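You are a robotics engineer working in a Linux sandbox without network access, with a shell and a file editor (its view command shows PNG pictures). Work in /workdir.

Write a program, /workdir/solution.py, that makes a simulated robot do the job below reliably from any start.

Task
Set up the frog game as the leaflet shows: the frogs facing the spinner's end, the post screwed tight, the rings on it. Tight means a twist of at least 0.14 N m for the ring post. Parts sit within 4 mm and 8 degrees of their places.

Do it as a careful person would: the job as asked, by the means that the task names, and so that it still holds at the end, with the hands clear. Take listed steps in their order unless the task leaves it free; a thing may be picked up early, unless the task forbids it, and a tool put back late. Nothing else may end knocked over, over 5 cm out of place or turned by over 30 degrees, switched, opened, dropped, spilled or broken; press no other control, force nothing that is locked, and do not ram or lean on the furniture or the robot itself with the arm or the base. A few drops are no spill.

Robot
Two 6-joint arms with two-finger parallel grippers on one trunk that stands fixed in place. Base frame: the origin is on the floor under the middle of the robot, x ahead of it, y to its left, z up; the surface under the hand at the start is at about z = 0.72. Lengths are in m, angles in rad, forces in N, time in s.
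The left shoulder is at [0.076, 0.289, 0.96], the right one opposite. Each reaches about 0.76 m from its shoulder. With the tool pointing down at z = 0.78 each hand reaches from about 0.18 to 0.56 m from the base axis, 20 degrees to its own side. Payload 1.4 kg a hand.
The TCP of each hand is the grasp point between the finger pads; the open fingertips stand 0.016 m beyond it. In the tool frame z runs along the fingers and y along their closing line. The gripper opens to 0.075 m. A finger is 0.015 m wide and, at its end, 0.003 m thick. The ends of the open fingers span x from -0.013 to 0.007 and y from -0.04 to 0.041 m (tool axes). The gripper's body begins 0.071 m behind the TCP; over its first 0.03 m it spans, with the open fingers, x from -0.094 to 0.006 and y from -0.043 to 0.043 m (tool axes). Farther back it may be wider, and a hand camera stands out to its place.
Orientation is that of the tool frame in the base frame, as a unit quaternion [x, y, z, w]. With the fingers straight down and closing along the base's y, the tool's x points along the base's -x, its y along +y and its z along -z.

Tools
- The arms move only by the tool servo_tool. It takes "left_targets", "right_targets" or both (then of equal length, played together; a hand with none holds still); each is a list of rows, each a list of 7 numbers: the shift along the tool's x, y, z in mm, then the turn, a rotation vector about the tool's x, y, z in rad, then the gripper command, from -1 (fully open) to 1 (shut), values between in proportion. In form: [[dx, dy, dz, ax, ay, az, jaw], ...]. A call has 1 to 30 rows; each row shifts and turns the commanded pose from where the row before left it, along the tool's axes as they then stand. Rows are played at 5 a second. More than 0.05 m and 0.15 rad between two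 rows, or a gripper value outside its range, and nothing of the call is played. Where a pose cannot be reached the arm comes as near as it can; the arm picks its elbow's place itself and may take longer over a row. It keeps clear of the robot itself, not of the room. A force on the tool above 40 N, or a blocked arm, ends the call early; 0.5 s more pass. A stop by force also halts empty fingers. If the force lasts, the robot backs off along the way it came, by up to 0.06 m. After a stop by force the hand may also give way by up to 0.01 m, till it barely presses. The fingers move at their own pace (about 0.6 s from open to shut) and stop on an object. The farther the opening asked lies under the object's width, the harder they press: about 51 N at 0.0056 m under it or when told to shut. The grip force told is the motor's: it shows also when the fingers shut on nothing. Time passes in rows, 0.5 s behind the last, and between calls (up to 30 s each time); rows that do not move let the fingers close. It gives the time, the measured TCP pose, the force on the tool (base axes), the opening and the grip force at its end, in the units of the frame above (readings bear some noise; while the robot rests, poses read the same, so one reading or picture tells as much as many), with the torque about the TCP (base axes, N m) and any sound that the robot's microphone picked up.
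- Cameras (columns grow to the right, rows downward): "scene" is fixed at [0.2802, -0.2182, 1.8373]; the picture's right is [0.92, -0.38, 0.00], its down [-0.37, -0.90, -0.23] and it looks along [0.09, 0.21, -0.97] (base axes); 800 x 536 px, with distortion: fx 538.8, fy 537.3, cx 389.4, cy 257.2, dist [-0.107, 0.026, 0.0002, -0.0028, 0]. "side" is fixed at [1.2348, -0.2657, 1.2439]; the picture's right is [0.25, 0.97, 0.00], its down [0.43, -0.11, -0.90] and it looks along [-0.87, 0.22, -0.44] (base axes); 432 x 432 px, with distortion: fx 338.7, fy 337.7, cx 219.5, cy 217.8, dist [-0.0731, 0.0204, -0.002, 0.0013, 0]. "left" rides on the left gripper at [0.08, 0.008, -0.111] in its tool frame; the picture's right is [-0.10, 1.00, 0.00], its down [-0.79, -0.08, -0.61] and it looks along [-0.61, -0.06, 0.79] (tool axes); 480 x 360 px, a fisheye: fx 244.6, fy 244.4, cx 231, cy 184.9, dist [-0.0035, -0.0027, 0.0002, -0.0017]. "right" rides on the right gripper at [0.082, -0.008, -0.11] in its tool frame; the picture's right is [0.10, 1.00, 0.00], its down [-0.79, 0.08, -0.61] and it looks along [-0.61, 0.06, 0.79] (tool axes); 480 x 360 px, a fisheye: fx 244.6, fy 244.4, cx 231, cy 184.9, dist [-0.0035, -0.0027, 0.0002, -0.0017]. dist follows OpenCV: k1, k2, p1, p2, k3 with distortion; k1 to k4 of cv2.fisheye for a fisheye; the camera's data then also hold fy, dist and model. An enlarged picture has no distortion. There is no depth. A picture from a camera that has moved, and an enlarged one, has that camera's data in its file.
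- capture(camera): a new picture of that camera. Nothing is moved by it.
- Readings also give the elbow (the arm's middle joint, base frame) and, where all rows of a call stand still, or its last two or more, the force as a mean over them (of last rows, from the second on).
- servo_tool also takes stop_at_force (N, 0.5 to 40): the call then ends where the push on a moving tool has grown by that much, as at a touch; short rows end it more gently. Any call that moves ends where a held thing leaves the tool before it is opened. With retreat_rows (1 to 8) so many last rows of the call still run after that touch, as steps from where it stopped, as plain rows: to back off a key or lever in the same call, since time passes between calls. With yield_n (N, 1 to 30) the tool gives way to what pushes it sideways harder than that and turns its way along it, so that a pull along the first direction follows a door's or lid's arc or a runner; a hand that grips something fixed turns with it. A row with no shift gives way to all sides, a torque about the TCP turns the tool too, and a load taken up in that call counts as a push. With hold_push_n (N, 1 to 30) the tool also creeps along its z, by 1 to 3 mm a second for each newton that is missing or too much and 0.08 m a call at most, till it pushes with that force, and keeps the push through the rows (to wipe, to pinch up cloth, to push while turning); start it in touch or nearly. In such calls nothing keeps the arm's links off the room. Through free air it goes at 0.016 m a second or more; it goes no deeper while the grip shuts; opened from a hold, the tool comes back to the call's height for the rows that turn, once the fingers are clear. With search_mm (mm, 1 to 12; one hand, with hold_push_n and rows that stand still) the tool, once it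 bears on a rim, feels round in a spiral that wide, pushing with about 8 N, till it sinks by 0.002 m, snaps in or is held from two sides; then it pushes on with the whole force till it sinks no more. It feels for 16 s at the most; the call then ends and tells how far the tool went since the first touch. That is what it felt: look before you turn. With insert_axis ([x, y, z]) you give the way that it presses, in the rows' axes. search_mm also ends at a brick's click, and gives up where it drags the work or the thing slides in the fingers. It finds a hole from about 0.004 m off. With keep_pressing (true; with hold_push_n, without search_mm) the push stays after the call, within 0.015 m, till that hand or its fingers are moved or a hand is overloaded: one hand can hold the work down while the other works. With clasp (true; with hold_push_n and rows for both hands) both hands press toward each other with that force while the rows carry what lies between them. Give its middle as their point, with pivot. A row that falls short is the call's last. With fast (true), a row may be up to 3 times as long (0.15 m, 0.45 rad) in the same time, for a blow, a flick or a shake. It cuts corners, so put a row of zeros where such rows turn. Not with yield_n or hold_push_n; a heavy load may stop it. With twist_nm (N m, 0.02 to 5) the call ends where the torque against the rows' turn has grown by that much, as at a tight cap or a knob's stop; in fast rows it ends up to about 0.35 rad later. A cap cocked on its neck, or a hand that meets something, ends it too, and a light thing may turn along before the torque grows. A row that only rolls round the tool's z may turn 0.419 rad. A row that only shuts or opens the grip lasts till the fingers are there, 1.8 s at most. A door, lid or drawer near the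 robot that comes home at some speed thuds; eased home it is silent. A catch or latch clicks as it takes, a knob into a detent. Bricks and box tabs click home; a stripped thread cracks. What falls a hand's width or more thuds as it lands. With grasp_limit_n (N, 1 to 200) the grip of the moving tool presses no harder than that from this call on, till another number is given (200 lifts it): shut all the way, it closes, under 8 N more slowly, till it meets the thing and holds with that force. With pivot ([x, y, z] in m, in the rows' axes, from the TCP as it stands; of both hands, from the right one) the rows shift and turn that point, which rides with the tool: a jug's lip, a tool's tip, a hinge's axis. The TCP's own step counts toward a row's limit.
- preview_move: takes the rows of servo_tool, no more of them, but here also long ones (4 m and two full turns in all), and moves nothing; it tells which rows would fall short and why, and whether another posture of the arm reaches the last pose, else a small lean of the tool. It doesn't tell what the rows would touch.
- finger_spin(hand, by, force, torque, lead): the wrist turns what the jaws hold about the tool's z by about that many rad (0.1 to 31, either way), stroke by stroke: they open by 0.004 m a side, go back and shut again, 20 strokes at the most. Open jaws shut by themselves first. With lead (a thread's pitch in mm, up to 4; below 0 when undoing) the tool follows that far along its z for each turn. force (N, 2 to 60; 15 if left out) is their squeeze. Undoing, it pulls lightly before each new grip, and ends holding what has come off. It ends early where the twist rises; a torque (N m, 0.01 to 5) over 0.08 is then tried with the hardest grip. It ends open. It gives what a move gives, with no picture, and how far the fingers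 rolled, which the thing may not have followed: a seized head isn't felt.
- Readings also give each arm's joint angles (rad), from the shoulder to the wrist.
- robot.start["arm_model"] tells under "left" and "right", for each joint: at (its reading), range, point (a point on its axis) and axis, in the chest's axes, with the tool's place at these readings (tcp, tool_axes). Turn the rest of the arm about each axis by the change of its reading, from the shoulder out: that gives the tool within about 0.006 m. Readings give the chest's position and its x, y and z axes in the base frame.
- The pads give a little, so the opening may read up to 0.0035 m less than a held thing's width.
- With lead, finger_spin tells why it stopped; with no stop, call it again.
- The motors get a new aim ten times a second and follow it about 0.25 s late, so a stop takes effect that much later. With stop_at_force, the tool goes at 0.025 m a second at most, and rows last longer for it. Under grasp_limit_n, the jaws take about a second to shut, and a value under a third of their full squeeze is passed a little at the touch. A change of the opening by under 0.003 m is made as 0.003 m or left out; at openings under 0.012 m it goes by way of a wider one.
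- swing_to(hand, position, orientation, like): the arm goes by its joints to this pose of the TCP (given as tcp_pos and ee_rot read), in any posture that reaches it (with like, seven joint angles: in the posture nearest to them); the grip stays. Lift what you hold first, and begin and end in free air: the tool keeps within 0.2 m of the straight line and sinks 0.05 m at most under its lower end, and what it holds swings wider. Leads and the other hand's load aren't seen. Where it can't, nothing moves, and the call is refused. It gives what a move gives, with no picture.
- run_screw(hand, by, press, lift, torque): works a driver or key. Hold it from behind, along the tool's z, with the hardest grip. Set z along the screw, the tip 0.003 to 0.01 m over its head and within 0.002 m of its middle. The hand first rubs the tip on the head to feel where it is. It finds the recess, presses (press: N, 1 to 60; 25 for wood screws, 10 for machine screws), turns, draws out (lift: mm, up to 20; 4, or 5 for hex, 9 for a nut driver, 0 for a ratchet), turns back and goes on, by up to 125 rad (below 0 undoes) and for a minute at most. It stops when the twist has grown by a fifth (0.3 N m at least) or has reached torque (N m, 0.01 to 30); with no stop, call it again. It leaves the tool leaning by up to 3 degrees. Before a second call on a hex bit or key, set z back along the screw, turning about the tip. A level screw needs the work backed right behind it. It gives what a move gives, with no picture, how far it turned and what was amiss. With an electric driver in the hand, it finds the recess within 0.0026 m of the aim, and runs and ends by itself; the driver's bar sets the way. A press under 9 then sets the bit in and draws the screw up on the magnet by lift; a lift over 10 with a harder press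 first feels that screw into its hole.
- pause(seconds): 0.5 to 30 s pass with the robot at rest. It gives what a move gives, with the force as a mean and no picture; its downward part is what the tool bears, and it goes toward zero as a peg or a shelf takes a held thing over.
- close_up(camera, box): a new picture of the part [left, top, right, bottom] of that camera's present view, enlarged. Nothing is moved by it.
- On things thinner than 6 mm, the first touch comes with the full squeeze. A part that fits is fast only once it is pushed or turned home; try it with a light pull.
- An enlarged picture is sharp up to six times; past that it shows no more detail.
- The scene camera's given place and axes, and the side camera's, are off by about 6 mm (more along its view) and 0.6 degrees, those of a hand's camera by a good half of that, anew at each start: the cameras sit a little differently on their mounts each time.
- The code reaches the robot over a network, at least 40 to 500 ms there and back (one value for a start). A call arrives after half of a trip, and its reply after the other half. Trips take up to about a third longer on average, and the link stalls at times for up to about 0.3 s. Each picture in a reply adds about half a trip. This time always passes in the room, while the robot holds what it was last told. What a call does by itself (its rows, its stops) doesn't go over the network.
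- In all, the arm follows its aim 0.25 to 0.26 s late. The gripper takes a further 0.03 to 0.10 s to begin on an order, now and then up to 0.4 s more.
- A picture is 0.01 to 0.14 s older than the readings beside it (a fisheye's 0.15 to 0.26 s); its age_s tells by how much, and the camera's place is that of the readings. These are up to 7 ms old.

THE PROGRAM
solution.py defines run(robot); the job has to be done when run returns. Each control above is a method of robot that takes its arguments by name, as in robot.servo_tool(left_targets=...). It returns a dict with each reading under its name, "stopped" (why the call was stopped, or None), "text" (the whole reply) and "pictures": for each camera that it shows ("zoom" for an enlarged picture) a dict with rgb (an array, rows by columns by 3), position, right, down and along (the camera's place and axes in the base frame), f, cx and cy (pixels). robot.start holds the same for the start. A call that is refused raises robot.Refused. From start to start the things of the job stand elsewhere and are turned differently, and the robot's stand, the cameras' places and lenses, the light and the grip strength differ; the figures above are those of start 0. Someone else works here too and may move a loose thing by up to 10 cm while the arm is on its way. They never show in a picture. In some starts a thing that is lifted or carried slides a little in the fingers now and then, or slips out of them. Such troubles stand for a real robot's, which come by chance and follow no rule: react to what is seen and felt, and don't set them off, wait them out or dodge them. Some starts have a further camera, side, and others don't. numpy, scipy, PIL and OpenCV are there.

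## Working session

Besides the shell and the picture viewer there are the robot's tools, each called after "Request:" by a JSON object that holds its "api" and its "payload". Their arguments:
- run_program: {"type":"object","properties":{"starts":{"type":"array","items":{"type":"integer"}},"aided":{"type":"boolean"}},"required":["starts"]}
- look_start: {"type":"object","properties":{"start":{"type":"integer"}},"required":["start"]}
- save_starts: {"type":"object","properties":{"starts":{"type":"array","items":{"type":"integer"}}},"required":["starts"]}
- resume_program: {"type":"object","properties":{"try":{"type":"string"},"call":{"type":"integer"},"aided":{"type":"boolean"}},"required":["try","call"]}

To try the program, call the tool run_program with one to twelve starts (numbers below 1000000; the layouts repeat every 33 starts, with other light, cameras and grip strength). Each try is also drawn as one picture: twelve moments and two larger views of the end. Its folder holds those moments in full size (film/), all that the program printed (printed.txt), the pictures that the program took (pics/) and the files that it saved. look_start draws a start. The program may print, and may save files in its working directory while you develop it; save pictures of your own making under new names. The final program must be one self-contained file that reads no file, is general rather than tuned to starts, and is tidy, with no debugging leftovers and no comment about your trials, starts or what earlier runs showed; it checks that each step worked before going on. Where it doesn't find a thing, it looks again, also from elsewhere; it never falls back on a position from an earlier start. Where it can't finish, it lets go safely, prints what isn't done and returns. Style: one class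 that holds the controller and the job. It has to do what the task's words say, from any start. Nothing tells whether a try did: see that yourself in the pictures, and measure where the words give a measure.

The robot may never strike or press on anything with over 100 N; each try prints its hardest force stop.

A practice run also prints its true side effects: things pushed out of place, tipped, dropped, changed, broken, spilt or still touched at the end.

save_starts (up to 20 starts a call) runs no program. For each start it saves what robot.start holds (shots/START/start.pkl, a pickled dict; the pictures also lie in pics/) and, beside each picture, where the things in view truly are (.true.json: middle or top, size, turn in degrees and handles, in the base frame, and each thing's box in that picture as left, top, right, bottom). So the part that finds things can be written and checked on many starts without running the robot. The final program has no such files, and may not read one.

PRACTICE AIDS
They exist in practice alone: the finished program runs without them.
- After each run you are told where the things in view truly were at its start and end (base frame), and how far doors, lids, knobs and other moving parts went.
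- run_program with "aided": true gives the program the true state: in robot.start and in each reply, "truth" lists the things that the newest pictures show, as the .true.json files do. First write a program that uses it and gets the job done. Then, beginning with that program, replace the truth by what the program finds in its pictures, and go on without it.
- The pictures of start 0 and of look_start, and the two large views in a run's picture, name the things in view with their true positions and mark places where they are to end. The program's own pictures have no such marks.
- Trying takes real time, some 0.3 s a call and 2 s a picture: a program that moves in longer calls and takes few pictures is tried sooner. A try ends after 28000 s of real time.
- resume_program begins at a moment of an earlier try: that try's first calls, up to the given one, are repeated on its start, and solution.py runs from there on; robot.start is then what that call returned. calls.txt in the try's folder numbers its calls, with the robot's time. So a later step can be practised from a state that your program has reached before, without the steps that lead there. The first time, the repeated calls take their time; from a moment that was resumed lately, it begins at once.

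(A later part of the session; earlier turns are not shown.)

```bash
cd /workdir; cat src/g_look.py
```

```text
    # ------------------------------------------------------------ looking

    def shoot(self, arm, points):
        """An enlarged picture of these points, by an arm's camera or, with no arm, by the scene camera."""
        name = arm.hand if arm else 'scene'
        camera = self.tool(arm) @ arm.mount if arm else self.scene
        reply = self.robot.close_up(camera=name, box=zoom_box(self.lenses[name], apply(inverse(camera), points)))
        return make_view(reply['pictures']['zoom'], camera)

    def add(self, name, T, lost=False, rack=None):
        """Takes a thing, and the name of its rack, into the books; for one that is lost, T is where to begin looking."""
        kind = self.kinds[name]
        self.things.append(Record(kind=kind, T=T, lost=lost, placed=name == 'tray', rack=rack, relief=None,
                                  wear={hand: np.zeros(len(kind.grips)) for hand in HANDS}))
        return self.things[-1]

    def standing(self, without=()):
        """The things whose places are known and that no hand holds."""
        without = [id(thing) for thing in (*without, *[arm.held for arm in self.arms])]
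        return [thing for thing in self.things if not thing.lost and id(thing) not in without]

    def missing(self):
        return [thing for thing in self.things if thing.lost]

    def screens(self, arm, without=()):
        """All that may hide something from a camera."""
        found = [(thing.kind.model, thing.T) for thing in self.standing(without)]
        for one in self.arms if arm else ():
            if one is arm or not one.parked:
                found.append((fingers_shape(round(max(one.width, 0) / MM * 2) / 2), self.tool(one)))
                if one.held and not any(one.held is thing for thing in without):
                    found.append((one.held.kind.model, self.tool(one) @ one.grip))
        return found

    def update(self, thing, seen, about):
        """Shifts and turns a thing on its level to where a point of it was seen; the game or a rack moves as one."""
        before, after = apply(thing.T, about), apply(seen, about)
        change = shift(*after[:2]) @ spin(Z * turn_of(seen @ thing.T.T)[2]) @ shift(*-before[:2])
        for other in self.things:
            if other is thing or (thing.placed and other.placed) or (thing.rack and other.rack == thing.rack):
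                other.T = change @ other.T

    def locate(self, arm, view, thing, reach):
        """Fits a standing thing: where it is thought to be or, if that suits less well, within reach of there."""
        kind = thing.kind
        screens = self.screens(arm, [thing])
        height, tilt = (0.8, 0.3) if thing.placed else (1.5, 0.8)
        step = 1.0 if kind.name == 'ring' else np.degrees(0.005 / kind.radius)
        trust = spread((3, 3, height), (tilt, tilt, step / 2))
        fit = refine(view, kind.model, thing.T, thing.T, in_frame(trust, thing.T), screens, (6, 4, 2.5, 1.4, 0.8))
        if fit.support < 0.88:
            count = int(min(reach / 0.008, 180 / step))
            guesses = turned(thing.T, step * np.arange(-count, count + 1), kind.middle)
            moved = hunt(view, kind.model, guesses, reach, trust, screens, step)
            fit = moved if moved.support > fit.support + 0.02 else fit
        fit.good = fit.support > kind.known and fit.count > 25
        self.note('locate ' + kind.name, view, kind.model, fit, screens, off=gap(thing.T, fit.T) / ([MM] * 3 + [DEG] * 3))
        return fit

    def insist(self, arm, view, thing, reach):
        """The pose at which an arm sees a thing; the thing counts as lost if it is not seen."""
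        fit = self.locate(arm, view, thing, reach)
        if not fit.good:
            thing.lost = True
            raise RuntimeError(f'the {thing.kind.name} is not seen where it was')
        return fit.T

    def see_base(self, arm, view, base, sure=True):
        """The pose at which an arm sees the tray or the deck; the deck stands in for a tray that it hides."""
        shown = base
        if self.deck.placed and len(seen_edges(view, base.kind.model, base.T, self.screens(arm, [base])).uv) < 120:
            shown = self.deck
        if sure:
            return self.insist(arm, view, shown, 0.015) @ inverse(shown.T) @ base.T
        fit = self.locate(arm, view, shown, 0.015)
        return fit.T @ inverse(shown.T) @ base.T if fit.good else base.T

    def find_large(self, view, name, middle, height, yaw, model=None, without=()):
        """Finds a large thing in the scene camera's overview: first about where it is looked for, then all over."""
        model, screens = model or self.kinds[name].model, self.screens(None, without)
        for places, angles in (([(0, -0.1), (0, 0.1)], np.arange(-25, 26, 5)),
                               (itertools.product((-0.12, 0.12), (-0.45, -0.15, 0.15, 0.45)), np.arange(0, 360, 5))):
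            guesses = [T for place in places for T in turned(pose((*np.add(middle, place), height)), yaw + angles)]
            fit = hunt(view, model, guesses, 0.17, spread((30, 30, 8), (0.6, 0.6, 8)), screens, 5)
            if fit.support > 0.42:
                close = self.shoot(None, around(apply(fit.T, model.corners), 0.03))
                fit = refine(close, model, fit.T, fit.T, spread((10, 10, 8), (0.6, 0.6, 2)), screens, (6, 4, 2, 1.3, 0.8))
                if fit.support > 0.55:
                    return upright(pose(on_level(close, fit.T[:3, 3], height), fit.T[:3, :3]))
        raise RuntimeError(f'the {name} was not found')

    def overview(self):
        for arm in self.arms:
            self.park(arm)
        return self.shoot(None, np.array(list(itertools.product((0.22, 0.7), (-0.45, 0.58), [TABLE]))))

    def survey(self):
        """Finds the tray, the deck and the two racks with what stands in them."""
        view = self.overview()
        self.tray = self.add('tray', self.find_large(view, 'tray', (0.48, 0.05), TABLE + 2 * MM, -90))
        self.home, middle = self.tray.T, self.tray.T[:2, 3]
        T = self.find_large(view, 'deck', middle + (0, 0.3), TABLE + 30 * MM, -90)
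        self.deck = self.add('deck', T, rack='stand')
        self.add('stand', T, rack='stand')
        T = self.find_large(view, 'full rack', middle + (0.05, -0.25), TABLE, 0)
        for name, y, z in [('rack', 0, 0)] + [(name, y, 6) for name, y in RACKED]:
            self.add(name, T @ at(0, y, z), rack='rack')
        T = self.find_large(view, 'full leg rack', middle + (-0.15, 0.27), TABLE, -90)
        for name, x, z in [('leg rack', 0, 0)] + [('leg', x, 5) for x in LEG_SLOTS]:
            self.add(name, T @ at(x, 0, z), rack='leg rack')
        for name in (name for name, _, _ in STEPS if name in SMALL_PARTS):
            self.add(name, pose((*middle - (0.05, 0.27), TABLE)), lost=True)

    def find_moved(self, group):
        """Finds a large thing anew, or a rack with what stands in it; gives whether it has moved."""
        first, old = group[0], group[0].T
        model = first.kind.model if len(group) == 1 else shape(
            [block(apply(inverse(old) @ thing.T, hull) / MM, thing.kind.stuff, pitch=3)
             for thing in group for hull in thing.kind.model.hulls[:None if thing is first else 1]])
        T = self.find_large(self.overview(), first.kind.name, old[:2, 3], old[2, 3], heading(old) / DEG, model,
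                            [thing for thing in self.things if thing.placed and first.placed] + group)
        self.update(first, T, np.zeros(3))
        return np.abs(apply(T, model.corners) - apply(old, model.corners)).max() > 0.015

    def find_again(self, thing):
        """Looks for a lost thing: where it was, from another side, then round about."""
        skin = apply(thing.T, thing.kind.skin)
        arm = self.go_and_see(skin, max(0.24, 2 * thing.kind.radius), [arm for arm in self.arms if not arm.held],
                              avoid=[(self.tool(arm) @ arm.mount)[:3, 3] for arm in self.arms],
                              face=thing.T[:3, :3] @ thing.kind.face)
        if arm:
            view = self.shoot(arm, around(skin, 0.11))
            fit = self.locate(arm, view, thing, 0.03)
            if fit.good and not self.overlaps(thing.kind, fit.T, [t for t in self.things if t.placed and thing.placed]):
                self.update(thing, fit.T, thing.kind.middle)
                thing.lost = False
                return
        if thing is self.tray or thing is self.deck:
            self.find_moved([self.deck if self.deck.placed else thing])
            thing.lost = False
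            return
        if thing.rack and self.find_moved([other for other in self.things if other.rack == thing.rack]):
            thing.lost = False
            return
        thing.placed, thing.rack = False, None
        if arm:
            self.spot(view, self.screens(arm))
        if thing.lost:
            self.search_scene(thing.T[:2, 3])
            self.search_by_hand(thing.T[:2, 3])

    def spot(self, view, screens):
        """Finds the lost things that a picture shows loose on the table."""
        for stuff in sorted({thing.kind.stuff for thing in self.missing()}):
            radii = [thing.kind.radius for thing in self.missing() if thing.kind.stuff == stuff]
            for ray in seeds(view, stuff, max(min(radii), 0.018), screens)[:4 + len(radii)]:
                best, enough = None, 0.68
                for thing in {thing.kind.name: thing for thing in self.missing()}.values():
                    kind = thing.kind
                    if kind.stuff == stuff and (best is None or best[1].support < enough):
                        fit = self.fit_on_table(view, kind, ray, screens)
                        if fit.share > 0.45 and fit.support > kind.known + 0.3 * (1 - fit.share) and (
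                                best is None or fit.support > best[1].support):
                            best = thing, fit
                if best and not self.overlaps(best[0].kind, best[1].T):
                    thing, fit = best
                    thing.T, thing.lost = resting(thing.kind, fit.T, view=view), False
                    screens = screens + [(thing.kind.model, thing.T)]
                    self.note('spot ' + thing.kind.name, view, thing.kind.model, fit, at=thing.T[:3, 3] / MM)

    def overlaps(self, kind, T, without=()):
        """Whether a thing at T would take up the room of one that is known."""
        core = apply(T, kind.middle + 0.6 * (kind.skin - kind.middle))
        return any(np.mean(outside(model, apply(inverse(U), core)) < -0.8 * MM) > 0.15
                   for model, U in self.screens(None, without))

    def fit_on_table(self, view, kind, ray, screens):
        """The best fit of a kind, in any of its rests and turned any way, about where a ray meets the table."""
        fits = []
        for rest in kind.rests:
            middle = apply(rest, kind.middle)
            place = on_level(view, view.camera[:3, 3] + ray, TABLE + middle[2])
            if not framed(view, place, 0.02):
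                return NO_FIT
            period = next((a for a in (15, 60, 90, 180) if alike(kind, rest, spin(Z * a * DEG) @ rest)), 360)
            step = period / np.ceil(period * DEG * kind.radius / 0.007)
            guesses = turned(pose(place - middle) @ rest, np.arange(0, period, step), kind.middle)
            fits.append(hunt(view, kind.model, guesses, 0.02, spread((10, 10, 4), (1.5, 1.5, 10)), screens, step))
        return max(fits, key=lambda fit: fit.support)

    def open_spots(self, focus):
        """Spots all over the free part of the table, and how far each is from the focus."""
        spots = np.array(list(itertools.product(np.arange(0.2, 0.77, 0.02), np.arange(-0.56, 0.6, 0.02), [TABLE + 0.01])))
        spots = spots[headroom(self.maps(), spots)[2] > 0]
        return spots, np.linalg.norm(spots[:, :2] - focus, axis=1)

    def search_scene(self, focus):
        """Looks for the lost things by the scene camera, from the focus outward."""
        for arm in self.arms:
            self.park(arm)
        spots, far = self.open_spots(focus)
        left = np.ones(len(spots), bool)
        while self.missing() and np.count_nonzero(left & (far < 0.36)) > 8:
            middle = spots[left & (np.linalg.norm(spots - spots[left][np.argmin(far[left])], axis=1) < 0.2)].mean(0)
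            view = self.shoot(None, around(middle, 0.17))
            self.note('search', view)
            self.spot(view, self.screens(None))
            left &= ~framed(view, spots, 0.035) & (np.linalg.norm(spots - middle, axis=1) > 0.1)

    def search_by_hand(self, focus):
        """The same by the hands' cameras, first where the scene camera cannot see."""
        spots, far = self.open_spots(focus)
        for left in (~self.in_sight(spots, self.scene[:3, 3]) & (far < 0.45), np.ones(len(spots), bool)):
            for _ in range(6):
                if self.missing() and left.any():
                    crowd = (np.linalg.norm(spots[left, None] - spots[left], axis=2) < 0.07).sum(1)
                    middle = spots[left][np.argmax(crowd * (1 - far[left]))]
                    left = left & (np.linalg.norm(spots - middle, axis=1) > 0.05)
                    arm = self.go_and_see(around(middle, 0.04), 0.28)
                    if arm:
                        view = self.shoot(arm, around(middle, 0.15))
                        self.note('search', view)
                        self.spot(view, self.screens(arm))
                        left &= ~(framed(view, spots, 0.035) & self.in_sight(spots, view.camera[:3, 3]))

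    def in_sight(self, points, eye, without=()):
        seen = np.ones(len(points), bool)
        for model, T in self.screens(None, without):
            seen &= ~hidden(model, apply(inverse(T), points), apply(inverse(T), eye), 2 * MM)
        return seen

    def go_and_see(self, points, distance, arms=None, without=(), avoid=(), face=np.zeros(3), beside=None):
        """Takes a hand's camera to where it sees most of these points, and a face with that normal; gives that arm.

        The other arm makes way, unless its hand's points are given as beside: then this one keeps to its own side.
        """
        options = []
        for arm in arms or self.arms:
            tools, joints = self.viewpoints(arm, points.mean(0), (distance, 1.25 * distance))
            sights = tools[:, :3, :3] @ SIGHT
            costs = (0.3 * np.abs(joints - arm.q).max(1) + 3 * (1 + sights[:, 2]) + 0.5 * arm.parked
                     + 10 * np.maximum(0.5 - np.abs(sights @ face), 0))
            if beside is not None:
                reach = SIDE[arm.hand] * (tools[:, 1, :3] @ arm.body.points.T + tools[:, 1, 3:])
                costs[reach.min(1) < np.max(SIDE[arm.hand] * np.r_[beside, points][:, 1]) + 0.03] = np.inf
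            for k in np.argsort(costs)[:min(60, np.isfinite(costs).sum()):2]:
                eye = (tools[k] @ arm.mount)[:3, 3]
                unseen = 1 - self.in_sight(points, eye, without).mean()
                again = sum(np.linalg.norm(eye - old) < 0.08 for old in avoid)
                options.append((costs[k] + 6 * unseen + 3 * again, len(options), arm, tools[k]))
        if options:
            _, _, arm, tool = min(options)
            if beside is None:
                self.take_over(arm)
            self.travel(arm, tool)
            return arm

    def viewpoints(self, arm, point, distances, margin=0.03, sight=SIGHT):
        """Tool poses in free air from which a line of sight of the arm's camera meets a point, and their joints."""
        toward = point - arm_base(arm.hand)
        swing = turn(Z * np.arctan2(toward[1], toward[0]))
        tools = []
        for tilt, lean, roll in itertools.product(range(0, 61, 15), (-24, 0, 24), range(-100, 101, 25)):
            axes = swing @ turn(-Y * tilt * DEG) @ turn(X * lean * DEG) @ turn(Z * roll * DEG) @ DOWN
            tools += [pose(point - axes @ (arm.mount[:3, 3] + distance * sight), axes) for distance in distances]
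        tools = np.array(tools)
        q, room = self.joints(arm, tools)
        good = (room > 0.12) & ((tools[:, :3, :3] @ sight)[:, 2] < -0.6)
        good[good] = self.clearance(arm, tools[good], self.maps(), OPEN)[2] > margin
        return tools[good], q[good]

    def fit_mount(self, arm):
        """Finds how the hand's camera truly sits, from where it sees the fingers."""
        tool, model = self.tool(arm), fingers_shape(round(arm.width / MM * 2) / 2)
        view = self.shoot(arm, apply(tool, around(model.rows[:, :3], 0.008)))
        fits = [hunt(view, model, [pose(view.camera[:3, 2] * depth * MM) @ tool], 6 * MM, spread(3, 0.4), level=False)
                for depth in (-6, -3, 0, 3, 6)]
        fit = max(fits, key=lambda fit: fit.support)
        self.note('mount', view, model, fit, at=(inverse(fit.T) @ view.camera)[:3, 3] / MM)
        if fit.support > arm.mount_support:
            arm.mount, arm.mount_support = inverse(fit.T) @ view.camera, fit.support

    def solve_errors(self, arm, sightings):
        """Fits the joints' offsets and the pose of the arm's base to camera poses; gives each sighting's misfit."""
        errors = np.zeros(11)
        for _ in range(5):
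            arm.offsets = errors[:6]
            arm.base = pose(arm_base(arm.hand) + errors[6:9], turn(np.r_[errors[9:], 0])) @ pose(-arm_base(arm.hand))
            info = np.diag(1 / np.repeat((0.06, 0.015, 0.015), (6, 3, 2)) ** 2)
            pull, misfits = -info @ errors, []
            for q, camera in sightings:
                tool, seen = self.tool(arm, q), camera @ inverse(arm.mount)
                miss = np.r_[(seen - tool)[:3, 3], turn_of(seen @ tool.T)] / SIGHTING
                J = error_slopes(arm.hand, q + arm.offsets)
                info, pull = info + J.T @ J, pull + J.T @ miss
                misfits.append(np.linalg.norm(miss))
            errors = errors + np.linalg.solve(info, pull)
        return info, misfits

    def calibrate(self, arm):
        """Finds the errors of an arm's readings by looking at the tray from several sides."""
        self.take_over(arm)
        tray, sightings, tried = self.tray, [], []
        middle = apply(tray.T, (0, 0, 20 * MM))
        while len(tried) < 12:
            info, misfits = self.solve_errors(arm, sightings)
            if len(sightings) >= 5:
                self.note('misfits', m=np.array(misfits), off=arm.offsets * 1e3, base=gap(np.eye(4), arm.base) * 1e3)
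                if max(misfits) < 5 and arm.mount_support > 0.55:
                    return
                del sightings[int(np.argmax(misfits))]
                continue
            for_mount = bool(sightings) and arm.mount_support < 0.85
            if for_mount:
                tools, joints = self.viewpoints(arm, middle - 12 * MM * Z, (0.23, 0.26), sight=unit(-arm.mount[:3, 3]))
            else:
                tools, joints = self.viewpoints(arm, middle, (0.25, 0.3), 0.03 if sightings else 0.05)
            gains = [np.linalg.slogdet(info + J.T @ J)[1] - 0.6 * np.abs(q - arm.q).max()
                     - 9 * sum(np.abs(q - old).max() < 0.3 for old in tried)
                     for q in joints for J in [error_slopes(arm.hand, q)]]
            best = int(np.argmax(gains))
            tried.append(joints[best])
            self.travel(arm, tools[best], 52 * MM)
            if for_mount:
                self.fit_mount(arm)
            view = self.shoot(arm, apply(tray.T, tray.kind.model.corners))
            away = unit(middle - view.camera[:3, 3])
            guesses = [pose(away * depth * MM) @ T for depth in (-24, -12, 0, 12, 24) for T in turned(tray.T, range(-8, 9, 4))]
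            fit = hunt(view, tray.kind.model, guesses, 0.06, spread(20, 4), self.screens(arm, [tray]), 4, level=False)
            self.note('cal', view, tray.kind.model, fit)
            if fit.support > 0.72 and fit.share > 0.25:
                sightings.append((arm.q, tray.T @ inverse(fit.T) @ view.camera))
        raise RuntimeError(f'the {arm.hand} arm could not be calibrated')
```

```bash
cd /workdir; cat src/b_parts.py src/d_arm.py
```

```text
# ---------------------------------------------------------------- the kit; x to the right, y to the back, z up

def frame(middle, inner, wall, z, stuff, **how):
    """Four walls round a rectangular opening."""
    (x, y), (a, b) = middle, np.array(inner) / 2
    return ([box((x + s * a, x + s * (a + wall)), (y - b - wall, y + b + wall), z, stuff, **how) for s in (1, -1)]
            + [box((x - a, x + a), (y + s * b, y + s * (b + wall)), z, stuff, **how) for s in (1, -1)])


CORNERS = [(-103, 83), (103, 83), (103, -83), (-103, -83)]
STUD = np.array([85, -128, 8])


def tray_shape():
    pieces = [box((-120, 120), (-100, 100), (0, 8), 'wood', pitch=4),
              box((50, 120), (-150, -100), (0, 8), 'wood', pitch=3),
              rod(STUD, STUD + 10 * Z, 2.9, 'steel', pitch=1), rim(STUD + 10.9 * Z, 2.1, 'steel', slope=1, pitch=1.3)]
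    for corner in CORNERS:
        pieces += frame(corner, (18.8, 18.8), 7.6, (8, 36), 'wood', pitch=3)
    for s in (1, -1):
        pieces += [box((s * 120, s * 112), (-66, 66), (8, 36), 'wood', pitch=4),
                   box((-86, 86), (s * 100, s * 92), (8, 36), 'wood', pitch=4)]
        pieces += [box((x, x + 5), (s * 92, s * 84), (8, 36), 'wood', pitch=2.5) for x in (-40.4, -28.6, 23.6, 35.4)]
    return shape(pieces)


def deck_shape():
    """The deck, with its top at z = 0."""
    pieces = [box((-120, 120), (-100, 100), (-8, 0), 'green', bevel=0, pitch=4), rim((0, -48, 0), -14.9, 'green')]
    pieces += [rim((x, y, 0), -4.25, 'green') for x, y in CORNERS]
    pieces += frame((0, 36), (45.2, 51.2), 3, (0, 6), 'wood', pitch=4)
    pieces += frame((0, 85), (170.8, 6.8), 4, (0, 20), 'wood', pitch=5)
    for s in (1, -1):
        pieces += [rim((s * 60, y, 0), -15.9, 'green', pitch=3) for y in (-18, -66)]
        pieces += frame((s * 60, 40), (31.2, 35.2), 3, (0, 6), 'wood', pitch=4)
        pieces += frame((s * 103, 0), (6.8, 130.8), 4, (0, 12), 'wood', pitch=5)
        xs = (s * 16.5, s * 22.5)
        pieces.append(box(xs, (-56.7, -39.3), (0, 15.4), 'brass', bevel=0.3, pitch=3))
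        prong = ((3.8, 15.4), (8.7, 15.4), (8.7, 28), (6.1, 28), (3.8, 24))
        pieces += [block([(x, -48 + t * y, z) for x in xs for y, z in prong], 'brass', bevel=0.3, pitch=3)
                   for t in (1, -1)]
    return shape(pieces)


def stand_shape():
    """What the deck lies on at first, in the deck's frame."""
    return shape([box((s * 82, s * 94), (-70, 70), (-30, -8), 'pale') for s in (1, -1)]
                 + [box((-82, 82), (15, 37), (-30, -22), 'pale')])


DIVIDER = [(-91, 0), (91, 0), (91, 44), (-91, 44)]
SIDE_BOARD = [(-65, 0), (65, 0), (65, 75), (40, 75), (-65, 36)]
BACK_BOARD = [(s * x, z) for s in (1, -1) for x, z in ((85, 0), (85, 82), (72, 96.8), (52, 106.7), (27, 113), (0, 115))]
RACKED = [('divider', 76), ('divider', 38), ('side board', 0), ('side board', -38), ('back board', -76)]
BOARDS = {'divider': (DIVIDER, 'blue'), 'side board': (SIDE_BOARD, 'red'), 'back board': (BACK_BOARD, 'yellow')}
LEG_SLOTS = (-78, -26, 26, 78)


def board_pieces(name, y=0, z=0):
    profile, stuff = BOARDS[name]
    return [block(sorted({(a, y + side, z + b) for a, b in profile for side in (-3, 3)}), stuff, pitch=2.5)]


def rack_pieces():
    return [box((-55, 55), (-90, 90), (0, 6), 'pale', pitch=4)] + [
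        box((s * 43, s * 55), (y + t * 3.4, y + t * 9.2), (6, 28), 'pale', pitch=4)
        for _, y in RACKED for s in (1, -1) for t in (1, -1)]


def leg_pieces(x=0, z=0):
    foot = np.array([x, 0, z])
    tip = np.r_[circle(foot + 87 * Z, 3.9, 12)[0], circle(foot + 90 * Z, 1.2, 12)[0]]
    return [box((x - 9, x + 9), (-9, 9), (z, z + 75), 'wood', bevel=1.1, pitch=1.5), block(tip, 'brass', edges=False),
            rod(foot + 75 * Z, foot + 87 * Z, 3.9, 'brass', pitch=1), rim(foot + 87 * Z, 3.9, 'brass', pitch=1)]


def leg_rack_pieces():
    return [box((-98, 98), (-20, 20), (0, 5), 'pale', pitch=3)] + [
        wall for x in LEG_SLOTS for wall in frame((x, 0), (21, 21), 5, (5, 20), 'pale', pitch=3)]


def frog_shape(width, depth):
    """A frog that faces -y."""
    eggs = [((0, 1.3, 10.2), (10.8, 14.1, 9), -31, 'brass'), ((0, -4.2, 25.5), (10.8, 9.4, 4), -47, 'brass'),
            ((0, -7.9, 17.4), (10.4, 9.1, 4.2), 6, 'brass'), ((0, -8.6, 21.2), (8.7, 5.2, 3.9), -10, 'mouth')]
    for s in (1, -1):
        eggs += [((s * 6.5, -2.2, 29.6), (3, 3, 3), 0, 'brass'), ((s * 11, 6.8, 5.4), (3.6, 8.3, 6.1), 18, 'brass'),
                 ((s * 9.3, -9.1, 6), (2.3, 2.3, 7.1), 0, 'brass')]
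    scale = width / 30
    return shape([box((-width / 2, width / 2), (-depth / 2, depth / 2), (0, 12), 'brass', pitch=1.3)],
                 [(np.array(middle) * scale + 12 * Z, np.array(radii) * scale, lean, stuff)
                  for middle, radii, lean, stuff in eggs])


def spinner_shape():
    """The spinner about its middle, with the axle along x."""
    paddle = np.array(list(itertools.product((-14.45, 14.45), (-13, 13), (-1, 1))))
    return shape([rod(-26 * X, 26 * X, 3, 'steel', pitch=1)]
                 + [rim(s * 27 * X, 2, 'steel', axis=s * X, slope=1, pitch=0.6) for s in (1, -1)]
                 + [block(paddle @ turn(X * s * 45 * DEG), 'steel', bevel=0.4, pitch=1.5) for s in (1, -1)])


def ring_shape():
    outer, inner = circle((0, 0, 0), 14.5, 12)[0], circle((0, 0, 1.2), 7.2, 12)[0]
    pieces = [block([*outer[[k - 1, k]], *inner[[k - 1, k]], *(outer[[k - 1, k]] + 9 * Z),
                     *(inner[[k - 1, k]] + 6.6 * Z)], 'brass', edges=False) for k in range(12)]
    for s in (1, -1):
        pieces += [rim(Z * (4.5 + s * 4.5), 14.5, 'brass', axis=s * Z, pitch=1.5),
                   rim(Z * (4.5 + s * 4.5), -8.15, 'brass', axis=s * Z, slope=1, pitch=2.5),
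                   rim(Z * (4.5 + s * 3.3), -7, 'brass', axis=s * Z, pitch=1.5)]
    return shape(pieces)


def post_shape():
    foot = circle((0, 0, 0), 13.7, 6)[0]
    tip = np.r_[circle(60 * Z, 5.7, 12)[0], circle(63 * Z, 3, 12)[0]]
    return shape([block(np.r_[foot, foot + 13.4 * Z], 'steel', bevel=0, pitch=1.2), block(tip, 'steel', edges=False),
                  rod(13.4 * Z, 60 * Z, 5.7, 'steel'), rim(60 * Z, 5.7, 'steel', pitch=1.5),
                  rim(63 * Z, 3, 'steel', slope=1)])


# ---------------------------------------------------------------- the hand; lengths in mm along the tool's axes

FINGER = [(16, 6.0, -5.0, 0.0, 2.3), (8, 6.5, -14.3, 0.1, 3.6), (-2, 7.2, -22.5, 0.35, 5.0),
          (-12, 7.9, -29.2, 0.6, 6.1), (-22, 8.6, -36.6, 0.85, 9.5), (-34, 9.4, -45.4, 1.15, 14.0),
          (-46, 10.2, -53.1, 1.45, 18.5), (-62, 11.2, -63.0, 1.85, 24.0)]
SIGHT = np.array([-0.3, 0.0, 0.954])  # a line of sight of the hand's camera that passes the fingers
PAD = np.array([0.0, 0.0, 10.0])
TIP_CORNERS = np.array([[6.0, 0.0, 16.0], [-6.0, 0.0, 16.0]])


def finger_pieces(side, gap_mm):
    """One finger as the hand's camera sees it; a row of FINGER is z, near x, far x, inner y and outer y."""
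    cuts = [[(x, side * (gap_mm / 2 + y), z) for x in (near, far) for y in (inner, outer)]
            for z, near, far, inner, outer in FINGER]
    return [block(a + b, 'black', bevel=0, pitch=1.2) for a, b in zip(cuts, cuts[1:])]


@functools.lru_cache(None)
def fingers_shape(gap_mm):
    model = shape(finger_pieces(1, gap_mm) + finger_pieces(-1, gap_mm)
                  + [box((-94, 10), (-70, 70), (-110, -63), 'black', edges=False)])
    rows, model.creases = model.rows, False
    model.rows = rows[((np.abs(rows[:, 5]) > 0.2) & (rows[:, 2] > -30 * MM)) | (rows[:, 2] > 14 * MM)]
    return model


def hand_points(hand):
    """Points round the hand (m), the way each goes as the jaws open, and the room that each wants under it."""
    rows = []
    for z in (16, 11, 5, -1, -8, -15, -22, -29, -36, -43, -50):
        share = (16 - z) / 66
        xs = np.linspace(6 + 4 * share, -6 - 88 * share, 2 + int(share * 5))
        rows += [(x, s * y, z, s, 3 * share) for s in (1, -1) for y in (0, 3 + 20 * share)
                 for x in (xs if y else xs[[0, -1]])]
    rows += [(x, y, -52, 0, 6) for x in np.linspace(12, -98, 7) for y in (-18, -6, 6, 18)]
    rows += [(x, s * y, z, 0, 6) for x in np.linspace(12, -98, 7) for s in (1, -1) for y, z in ((34, -56), (48, -62))]
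    rows += [(x, y, z, 0, 6) for x in (12, -98) for y in (-46, -30, -15, 0, 15, 30, 46) for z in (-75, -100)]
    rows += [(88 + x, 8 * SIDE[hand] + y, -117 + z, 0, 6) for y in (-14, -5, 5, 14)
             for x, z in ((19, 0), (10, 10), (0, 19), (-10, 10), (-19, 0), (10, -10), (0, -19))]
    rows += [(x, 8 * SIDE[hand] + y, -110, 0, 6) for x in range(0, 70, 11) for y in (-5, 5)]
    rows += [(*p, 0, 6) for z, radius in ((-135, 42), (-175, 60)) for p in circle((-44, 0, z), radius, 14)[0]]
    rows = np.array(rows, float)
    return Record(points=rows[:, :3] * MM, opening=np.outer(rows[:, 3] / 2, Y), margin=rows[:, 4] * MM)


# ---------------------------------------------------------------- arms

HANDS = ('left', 'right')
SIDE = {'left': 1.0, 'right': -1.0}
DOWN = np.diag([-1.0, 1.0, -1.0])
SHOULDER_OUT, UPPER_ARM, FOREARM, WRIST_DROP = 0.02, 0.264, np.array([0.245, 0.06]), 0.074
WRIST_TO_TCP = np.array([0.044, 0.0, 0.1663])
JOINT_LOW = np.array([-2.58, -1.535, 0.035, -1.535, -1.535, -2.059])
JOINT_HIGH = np.array([2.58, 2.059, 3.054, 1.535, 1.535, 2.059])
PLAY = np.array([4.8, 7.0, 4.5, 3.2, 3.5, 3.0]) * 1e-3     # how far a joint trails its command
BACKLASH = np.array([1.8, 0, 0, 0, 0, 0]) * 1e-3           # the part of that which its reading does not show
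STIFFNESS = np.array([80.0, 80.0, 80.0, 10.0, 10.0, 10.0])  # N m per rad
SIGHTING = np.repeat((1.0 * MM, 0.25 * DEG), 3)             # how well a look at the tray tells the tool's pose
OPEN = 75 * MM


def arm_base(hand):
    return np.array([0.06, 0.3 * SIDE[hand], 0.96])


def trunk_shape():
    """The room round the robot's trunk and shoulders that a hand has to keep out of."""
    return shape([box((0, 170), (-460, 460), (0, 868), 'black', edges=False)]
                 + [rod((60, y, 0), (60, y, 1020), 68, 'black') for y in (-300, 300)])


def joints_read(reply, hand):
    """The six joint angles of a reply, counted the same way round for both arms."""
    q, s = reply[hand + '_joint angles'], SIDE[hand]
    return np.array([-s * q[0], q[1], q[3], q[4], s * (q[5] - np.pi / 2), s * q[6]])


def arm_chain(hand, q):
    """The tool's pose for joint angles q, and a point on each joint's axis with that axis."""
    R = turn(Z * q[0])
    across = R[:, 1]
    shoulder = arm_base(hand) + SHOULDER_OUT * R[:, 0]
    elbow = shoulder + R @ turn(Y * q[1]) @ (Z * UPPER_ARM)
    bend = elbow + R @ turn(Y * (q[1] + q[2] - np.pi / 2)) @ [FOREARM[0], 0, FOREARM[1]]
    R = R @ turn(Y * (q[1] + q[2] + q[3] - np.pi))
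    wrist = bend - WRIST_DROP * R[:, 2]
    rolled = R @ turn(X * q[4]) @ turn(Z * q[5])
    axes = rolled @ DOWN
    return (pose(wrist + axes @ WRIST_TO_TCP, axes), np.array([arm_base(hand), shoulder, elbow, bend, wrist, wrist]),
            np.array([Z, across, across, across, R[:, 0], rolled[:, 2]]))


def arm_joints(hand, T, offsets=np.zeros(6)):
    """Joint readings for tool poses (one or a stack), and the room left before a limit: about rad, below 0 if none."""
    wrist = T[..., :3, 3] - T[..., :3, :3] @ WRIST_TO_TCP - arm_base(hand)
    swing = np.arctan2(wrist[..., 1], wrist[..., 0])
    c, s = np.cos(swing)[..., None], np.sin(swing)[..., None]
    R = T[..., :3, :3] @ DOWN
    row0, row1, row2 = c * R[..., 0, :] + s * R[..., 1, :], c * R[..., 1, :] - s * R[..., 0, :], R[..., 2, :]
    pitch = np.arctan2(row0[..., 2], row2[..., 2])
    lean, roll = -np.arcsin(np.clip(row1[..., 2], -1, 1)), np.arctan2(row1[..., 0], row1[..., 1])
    out = np.hypot(wrist[..., 0], wrist[..., 1]) - SHOULDER_OUT + WRIST_DROP * np.sin(pitch)
    up = wrist[..., 2] + WRIST_DROP * np.cos(pitch)
    span, fore = np.hypot(out, up), np.linalg.norm(FOREARM)
    fold = np.arccos(np.clip((span ** 2 - UPPER_ARM ** 2 - fore ** 2) / (2 * UPPER_ARM * fore), -1, 1))
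    lift = np.arctan2(out, up) - np.arctan2(fore * np.sin(fold), UPPER_ARM + fore * np.cos(fold))
    elbow = fold + np.arctan2(FOREARM[1], FOREARM[0])
    q = np.stack([swing, lift, elbow, pitch + np.pi - lift - elbow, lean, roll], -1)
    room = np.minimum(np.minimum(q - JOINT_LOW, JOINT_HIGH - q) - np.abs(offsets), 2).min(-1)
    bent = np.minimum((UPPER_ARM + fore - span) * 12, (fold - offsets[2] - 0.2) * 0.4)
    return q - offsets, np.minimum(room, bent)


def arm_slopes(hand, q, point):
    """How a point that rides on the tool shifts, and how the tool turns, with each joint (base axes)."""
    _, places, axes = arm_chain(hand, q)
    return np.r_[np.cross(axes, point - places).T, axes.T]


def error_slopes(hand, q):
    """How the tool's pose changes, in units of SIGHTING, with the joints' offsets and the base's shift and tilt."""
    point = arm_chain(hand, q)[0][:3, 3]
    tilts = np.r_[np.cross([X, Y], point - arm_base(hand)).T, np.eye(3, 2)]
    return np.c_[arm_slopes(hand, q, point), np.eye(6, 3), tilts] / SIGHTING[:, None]


def pose_read(reply, hand):
    return pose(reply[hand + '_tcp_pos'], Rotation.from_quat(reply[hand + '_ee_rot']).as_matrix())


def row_length(A, B):
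    """The way from A to B in longest rows."""
    step = gap(A, B)
    return max(np.linalg.norm(step[:3]) / 0.044, np.linalg.norm(step[3:]) / 0.135)


def paced(total):
    """Where rows end along a way of total length: a soft start, at most 1 a row and a very soft end."""
    for count in itertools.count(2):
        k = np.arange(count)
        steps = np.minimum(np.minimum(1, 0.6 * (k + 1)), 0.06 * 3.0 ** k[::-1])
        if steps.sum() >= total:
            return np.cumsum(steps) * total / steps.sum()
```

```bash
cd /workdir; cat dev/hooks.py dev/p3.py; ls runs | tail -5; ls runs/041*; grep -nE "TROUBLE|plan|drag|pull|watch|checkpoint|REPLY|tight way|slid=True" runs/041*/trace.txt | cut -c1-220 | tail -50
```

```text
import pickle as _pickle, time as _time
np.set_printoptions(precision=2,suppress=True,linewidth=170)
LOG=[]
class Spy:
    def __init__(s,robot): s.r=robot; s.start=robot.start; s.Refused=robot.Refused; s.n=0; s.game=None; s.clock=robot.start.get('clock',0)
    def __getattr__(s,name):
        f=getattr(s.r,name)
        def g(**kw):
            r=f(**kw); s.n+=1;
            if r.get('stopped') or 'ound' in r.get('text',''):trace(f'[{s.n}] REPLY',r.get('stopped'),[l for l in r['text'].split(chr(10)) if 'ound' in l][:2])
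            s.clock=r.get('clock',s.clock)
            LOG.append(dict(n=s.n,call=name,kw=kw,reply={k:v for k,v in r.items() if k!='pictures'},
                 arms={a.hand:{k:getattr(a,k,None) for k in('aim','bias','slack','command','offsets','base','mount')} for a in s.game.arms} if s.game else None))
            return r
        return g
def _draw(view,model,T,screens=(),s=1.5,img=None,col=None):
    im=cv2.resize(view.rgb[...,::-1],None,fx=s,fy=s,interpolation=cv2.INTER_CUBIC) if img is None else img
    e=seen_edges(view,model,T,screens)
    for uv,n,k in zip(e.uv,e.normal,e.kind):
        q=(uv+0.5)*s-0.5;t=n[::-1]*[1,-1]*0.8
        cv2.line(im,tuple(np.round((q-t)*16).astype(int)),tuple(np.round((q+t)*16).astype(int)),col or ((255,0,255) if k else (255,255,0)),1,cv2.LINE_AA,4)
    return im
_trace=open('trace.txt','w')
def trace(*a):
    print(*a,file=_trace,flush=True)
def _note(self,tag,view=None,model=None,fit=None,screens=(),**more):
    n=self.robot.n
    text=' '.join(f'{k}={np.round(v,2) if isinstance(v,(float,np.ndarray)) else v}' for k,v in more.items())
    if fit is not None:text=f'sup={fit.support:.2f} n={fit.count} sh={fit.share:.2f} '+text
    trace(f"[{n} {self.reply['clock']:.0f}s] {tag} {text}")
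    if view is not None and fit is None:
        cv2.imwrite(f'v{n:04d}.jpg',view.rgb[...,::-1])
        _pickle.dump(dict(rgb=view.rgb,f=view.f,centre=view.centre,camera=view.camera,T=None,things=[(t.kind.name,t.T) for t in self.things if not t.lost],
            arms={a.hand:(self.tool(a),a.width) for a in self.arms}),open(f'v{n:04d}.pkl','wb'))
    elif view is not None:
        view.drawn=_draw(view,model,fit.T,screens,img=getattr(view,'drawn',None))
        cv2.imwrite(f'v{n:04d}.jpg',view.drawn)
        _pickle.dump(dict(rgb=view.rgb,f=view.f,centre=view.centre,camera=view.camera,T=fit.T,things=[(t.kind.name,t.T) for t in self.things if not t.lost],
            arms={a.hand:(self.tool(a),a.width) for a in self.arms}),open(f'v{n:04d}.pkl','wb'))
FrogGame.note=_note
import glob as _glob, io as _io, os as _os, traceback as _tb
class _P(_pickle.Pickler):
    def persistent_id(s,o):
        return s.ids.get(id(o))
class _U(_pickle.Unpickler):
    def persistent_load(s,k): return s.kinds[k]
def checkpoint(g,tag):
    st={k:v for k,v in vars(g).items() if k not in('robot','kinds')};st['reply']={k:v for k,v in g.reply.items() if k!='pictures'}
    with open(f"ck_{g.robot.n:04d}_{tag}_{g.robot.clock:.2f}.pkl",'wb') as f:
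        p=_P(f);p.ids={id(k):n for n,k in g.kinds.items()};p.dump((g.robot.n,tag,st))
    _pickle.dump(LOG,open('log.pkl','wb'));trace(f'== checkpoint {tag} call {g.robot.n} cpu {_time.process_time():.0f}')
def begin(robot):
    spy=Spy(robot);clock=robot.start.get('clock',0)
    if clock>0:
        s=_os.getcwd().split('_start')[-1].split('_')[0]
        f=min(sorted(_glob.glob(f'/workdir/runs/*_start{s}/ck_*.pkl'))[::-1],key=lambda f:abs(float(f[:-4].split('_')[-1])-clock))
        assert abs(float(f[:-4].split('_')[-1])-clock)<4.0,(f,clock)
        g=FrogGame.__new__(FrogGame);g.robot=spy;g.kinds=make_kinds()
        u=_U(open(f,'rb'));u.kinds=g.kinds;spy.n,tag,st=u.load();vars(g).update(st);spy.game=g;trace('resumed',f);g.plate=relief(trunk_shape(),np.eye(4))
        for a in g.arms:a.push=getattr(a,'push',np.zeros(6))
        for t in g.things:t.relief=None;t.lost=getattr(t,'lost',False);t.wear={h:np.zeros(len(t.kind.grips)) for h in HANDS}
        for t in g.things:
            if not hasattr(t,'rack'):t.rack=None if t.placed else {'divider':'rack','side board':'rack','back board':'rack','rack':'rack','leg':'leg rack','leg rack':'leg rack','deck':'stand','stand':'stand'}.get(t.kind.name)
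        if abs(g.tray.T[2,3]-TABLE)<0.001:
            for t in g.things:
                if t.placed:t.T=shift(z=0.002)@t.T
            for a in g.arms:a.base=shift(z=0.002)@a.base
        return g,tag
    g=FrogGame(spy);spy.game=g
    return g,None
STOP=19
def run(robot):
    g,tag=begin(robot)
    try:
        if tag is None:g.prepare();tag=-1;checkpoint(g,-1)
        if tag==-1:g.persist(g.place_tray);tag=0;checkpoint(g,0)
        for k in range(tag,STOP):
            g.complete(STEPS[k]);checkpoint(g,k+1)
        print('DONE')
    except Exception as e:
        print('FAILED',e);trace(_tb.format_exc())
    finally:_pickle.dump(LOG,open('log.pkl','wb'))
    g.persist(g.retire)
    g.note('end',g.overview())
037_start0
038_start1
039_start2
040_start3
041_start3
calls.txt
ck_0033_-1_105.90.pkl
ck_0033_0_105.90.pkl
ck_0068_1_170.70.pkl
ck_0090_2_208.70.pkl
ck_0110_3_247.60.pkl
ck_0157_4_329.80.pkl
ck_0187_5_380.20.pkl
ck_0207_6_413.40.pkl
ck_0310_7_646.20.pkl
ck_0328_8_684.70.pkl
film
film.png
log.pkl
pics
printed.txt
solution.py
trace.txt
v0008.jpg
v0008.pkl
v0009.jpg
v0009.pkl
v0010.jpg
v0010.pkl
v0012.jpg
v0012.pkl
v0014.jpg
v0014.pkl
v0015.jpg
v0015.pkl
v0017.jpg
v0017.pkl
v0019.jpg
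v0019.pkl
v0021.jpg
v0021.pkl
v0024.jpg
v0024.pkl
v0026.jpg
v0026.pkl
v0027.jpg
v0027.pkl
v0029.jpg
v0029.pkl
v0031.jpg
v0031.pkl
v0033.jpg
v0033.pkl
v0035.jpg
v0035.pkl
v0037.jpg
v0037.pkl
v0043.jpg
v0043.pkl
v0054.jpg
v0054.pkl
v0056.jpg
v0056.pkl
v0068.jpg
v0068.pkl
v0070.jpg
v0070.pkl
v0072.jpg
v0072.pkl
v0077.jpg
v0077.pkl
v0090.jpg
v0090.pkl
v0093.jpg
v0093.pkl
v0100.jpg
v0100.pkl
v0110.jpg
v0110.pkl
v0112.jpg
v0112.pkl
v0119.jpg
v0119.pkl
v0121.jpg
v0121.pkl
v0131.jpg
v0131.pkl
v0143.jpg
v0143.pkl
v0145.jpg
v0145.pkl
v0157.jpg
v0157.pkl
v0159.jpg
v0159.pkl
v0165.jpg
v0165.pkl
v0176.jpg
v0176.pkl
v0187.jpg
v0187.pkl
v0189.jpg
v0189.pkl
v0196.jpg
v0196.pkl
v0207.jpg
v0207.pkl
v0210.jpg
v0210.pkl
v0216.jpg
v0216.pkl
v0223.jpg
v0223.pkl
v0233.jpg
v0233.pkl
v0239.jpg
v0239.pkl
v0247.jpg
v0247.pkl
v0299.jpg
v0299.pkl
v0301.jpg
v0301.pkl
v0313.jpg
v0313.pkl
v0319.jpg
v0319.pkl
v0321.jpg
v0321.pkl
v0328.jpg
v0328.pkl
v0331.jpg
v0331.pkl
v0340.jpg
v0340.pkl
v0342.jpg
v0342.pkl
v0349.jpg
v0349.pkl
v0351.jpg
v0351.pkl
v0354.jpg
v0354.pkl
v0356.jpg
v0356.pkl
v0364.jpg
v0364.pkl
v0366.jpg
v0366.pkl
v0369.jpg
v0369.pkl
v0373.jpg
v0373.pkl
v0381.jpg
v0381.pkl
v0383.jpg
v0383.pkl
v0384.jpg
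v0384.pkl
v0385.jpg
v0385.pkl
v0386.jpg
v0386.pkl
v0387.jpg
v0387.pkl
v0388.jpg
v0388.pkl
v0389.jpg
v0389.pkl
v0390.jpg
v0390.pkl
v0391.jpg
v0391.pkl
v0392.jpg
v0392.pkl
v0393.jpg
v0393.pkl
v0395.jpg
v0395.pkl
v0397.jpg
v0397.pkl
v0399.jpg
v0399.pkl
v0401.jpg
v0401.pkl
v0404.jpg
v0404.pkl
v0406.jpg
v0406.pkl
v0408.jpg
v0408.pkl
v0410.jpg
v0410.pkl
v0414.jpg
v0414.pkl
v0416.jpg
v0416.pkl
v0417.jpg
v0417.pkl
v0418.jpg
v0418.pkl
v0419.jpg
v0419.pkl
v0420.jpg
v0420.pkl
v0421.jpg
v0421.pkl
v0422.jpg
v0422.pkl
v0423.jpg
v0423.pkl
v0424.jpg
v0424.pkl
v0425.jpg
v0425.pkl
v0426.jpg
v0426.pkl
v0428.jpg
v0428.pkl
v0430.jpg
v0430.pkl
v0432.jpg
v0432.pkl
v0434.jpg
v0434.pkl
v0436.jpg
v0436.pkl
v0438.jpg
v0438.pkl
v0440.jpg
v0440.pkl
v0442.jpg
v0442.pkl
v0444.jpg
v0444.pkl
v0446.jpg
v0446.pkl
v0448.jpg
v0448.pkl
v0450.jpg
v0450.pkl
v0453.jpg
v0453.pkl
v0455.jpg
v0455.pkl
v0456.jpg
v0456.pkl
v0457.jpg
v0457.pkl
v0458.jpg
v0458.pkl
v0459.jpg
v0459.pkl
v0460.jpg
v0460.pkl
v0461.jpg
v0461.pkl
v0462.jpg
v0462.pkl
v0463.jpg
v0463.pkl
v0464.jpg
v0464.pkl
v0465.jpg
v0465.pkl
v0467.jpg
v0467.pkl
v0469.jpg
v0469.pkl
v0471.jpg
v0471.pkl
v0473.jpg
v0473.pkl
v0475.jpg
v0475.pkl
v0477.jpg
v0477.pkl
v0479.jpg
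v0479.pkl
v0481.jpg
v0481.pkl
v0483.jpg
v0483.pkl
v0485.jpg
v0485.pkl
v0487.jpg
v0487.pkl
v0489.jpg
v0489.pkl
v0492.jpg
v0492.pkl
27:== checkpoint -1 call 33 cpu 59
28:== checkpoint 0 call 33 cpu 59
29:[33 106s] plan divider hand=right cost=1.78 rest=False tilt=26.0 rough=False
45:[56 149s] watch sup=0.98 n=109 sh=0.43 off=[-0.46  0.15  1.27  0.34 -0.07 -0.23]
56:== checkpoint 1 call 68 cpu 68
57:[68 171s] plan divider hand=right cost=1.31 rest=False tilt=18.0 rough=False
74:== checkpoint 2 call 90 cpu 75
75:[90 209s] plan leg hand=left cost=1.21 rest=False tilt=6.0 rough=False
91:== checkpoint 3 call 110 cpu 79
92:[110 248s] plan leg hand=left cost=1.65 rest=False tilt=26.0 rough=False
117:[145 308s] watch sup=0.82 n=134 sh=0.53 off=[-0.09  3.13 -5.38  0.73  0.04  1.27]
128:== checkpoint 4 call 157 cpu 92
129:[157 330s] plan leg hand=left cost=0.84 rest=False tilt=2.0 rough=False
153:== checkpoint 5 call 187 cpu 98
154:[187 380s] plan leg hand=left cost=0.63 rest=False tilt=6.0 rough=False
170:== checkpoint 6 call 207 cpu 103
171:[207 413s] plan post hand=right cost=10.53 rest=True tilt=16.73 rough=False
176:[220 451s] plan post hand=right cost=5.46 rest=True tilt=47.5 rough=False
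181:[237 492s] plan post hand=right cost=0.73 rest=False tilt=0.0 rough=False
208:== checkpoint 7 call 310 cpu 132
209:[310 646s] plan deck hand=left cost=1.13 rest=False tilt=10.0 rough=False
223:== checkpoint 8 call 328 cpu 145
224:[328 685s] plan large frog hand=right cost=2.12 rest=False tilt=34.0 rough=False
228:[337] REPLY stopped in row 6 (right hand): the held thing left the tool; the commanded pose is now the measured one []
229:[337 705s] TROUBLE the right arm was stopped: stopped in row 6 (right hand): the held thing left the tool; the commanded pose is now the measured one 
231:[340 710s] plan large frog hand=right cost=1.81 rest=False tilt=34.0 rough=False
235:[346] REPLY stopped in row 6 (right hand): the held thing left the tool; the commanded pose is now the measured one []
236:[346 723s] TROUBLE the right arm was stopped: stopped in row 6 (right hand): the held thing left the tool; the commanded pose is now the measured one 
240:[351 736s] watch sup=0.00 n=0 sh=0.00 off=[ 5.65  9.72 10.7  16.    0.    0.  ]
245:[361] REPLY stopped in row 3 (right hand): the arm was blocked; the commanded pose is now the measured one []
246:[361 756s] TROUBLE the right arm was stopped: stopped in row 3 (right hand): the arm was blocked; the commanded pose is now the measured one 
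250:[366 766s] watch sup=0.52 n=98 sh=0.25 off=[ 0.01  8.76  5.23 16.28  0.03  0.9 ]
253:[369 775s] TROUBLE the deck is not seen where it was 
255:[376 799s] TROUBLE the right arm was stopped: out of reach 
256:[378] REPLY stopped in row 15 (right hand): the held thing left the tool; the commanded pose is now the measured one []
257:[378 805s] TROUBLE the right arm was stopped: stopped in row 15 (right hand): the held thing left the tool; the commanded pose is now the measured one 
278:[411 874s] TROUBLE the right arm was stopped: out of reach 
303:[450 953s] TROUBLE no large frog was found 
328:[489 1038s] TROUBLE no large frog was found 
331:    g.complete(STEPS[k]);checkpoint(g,k+1)
```

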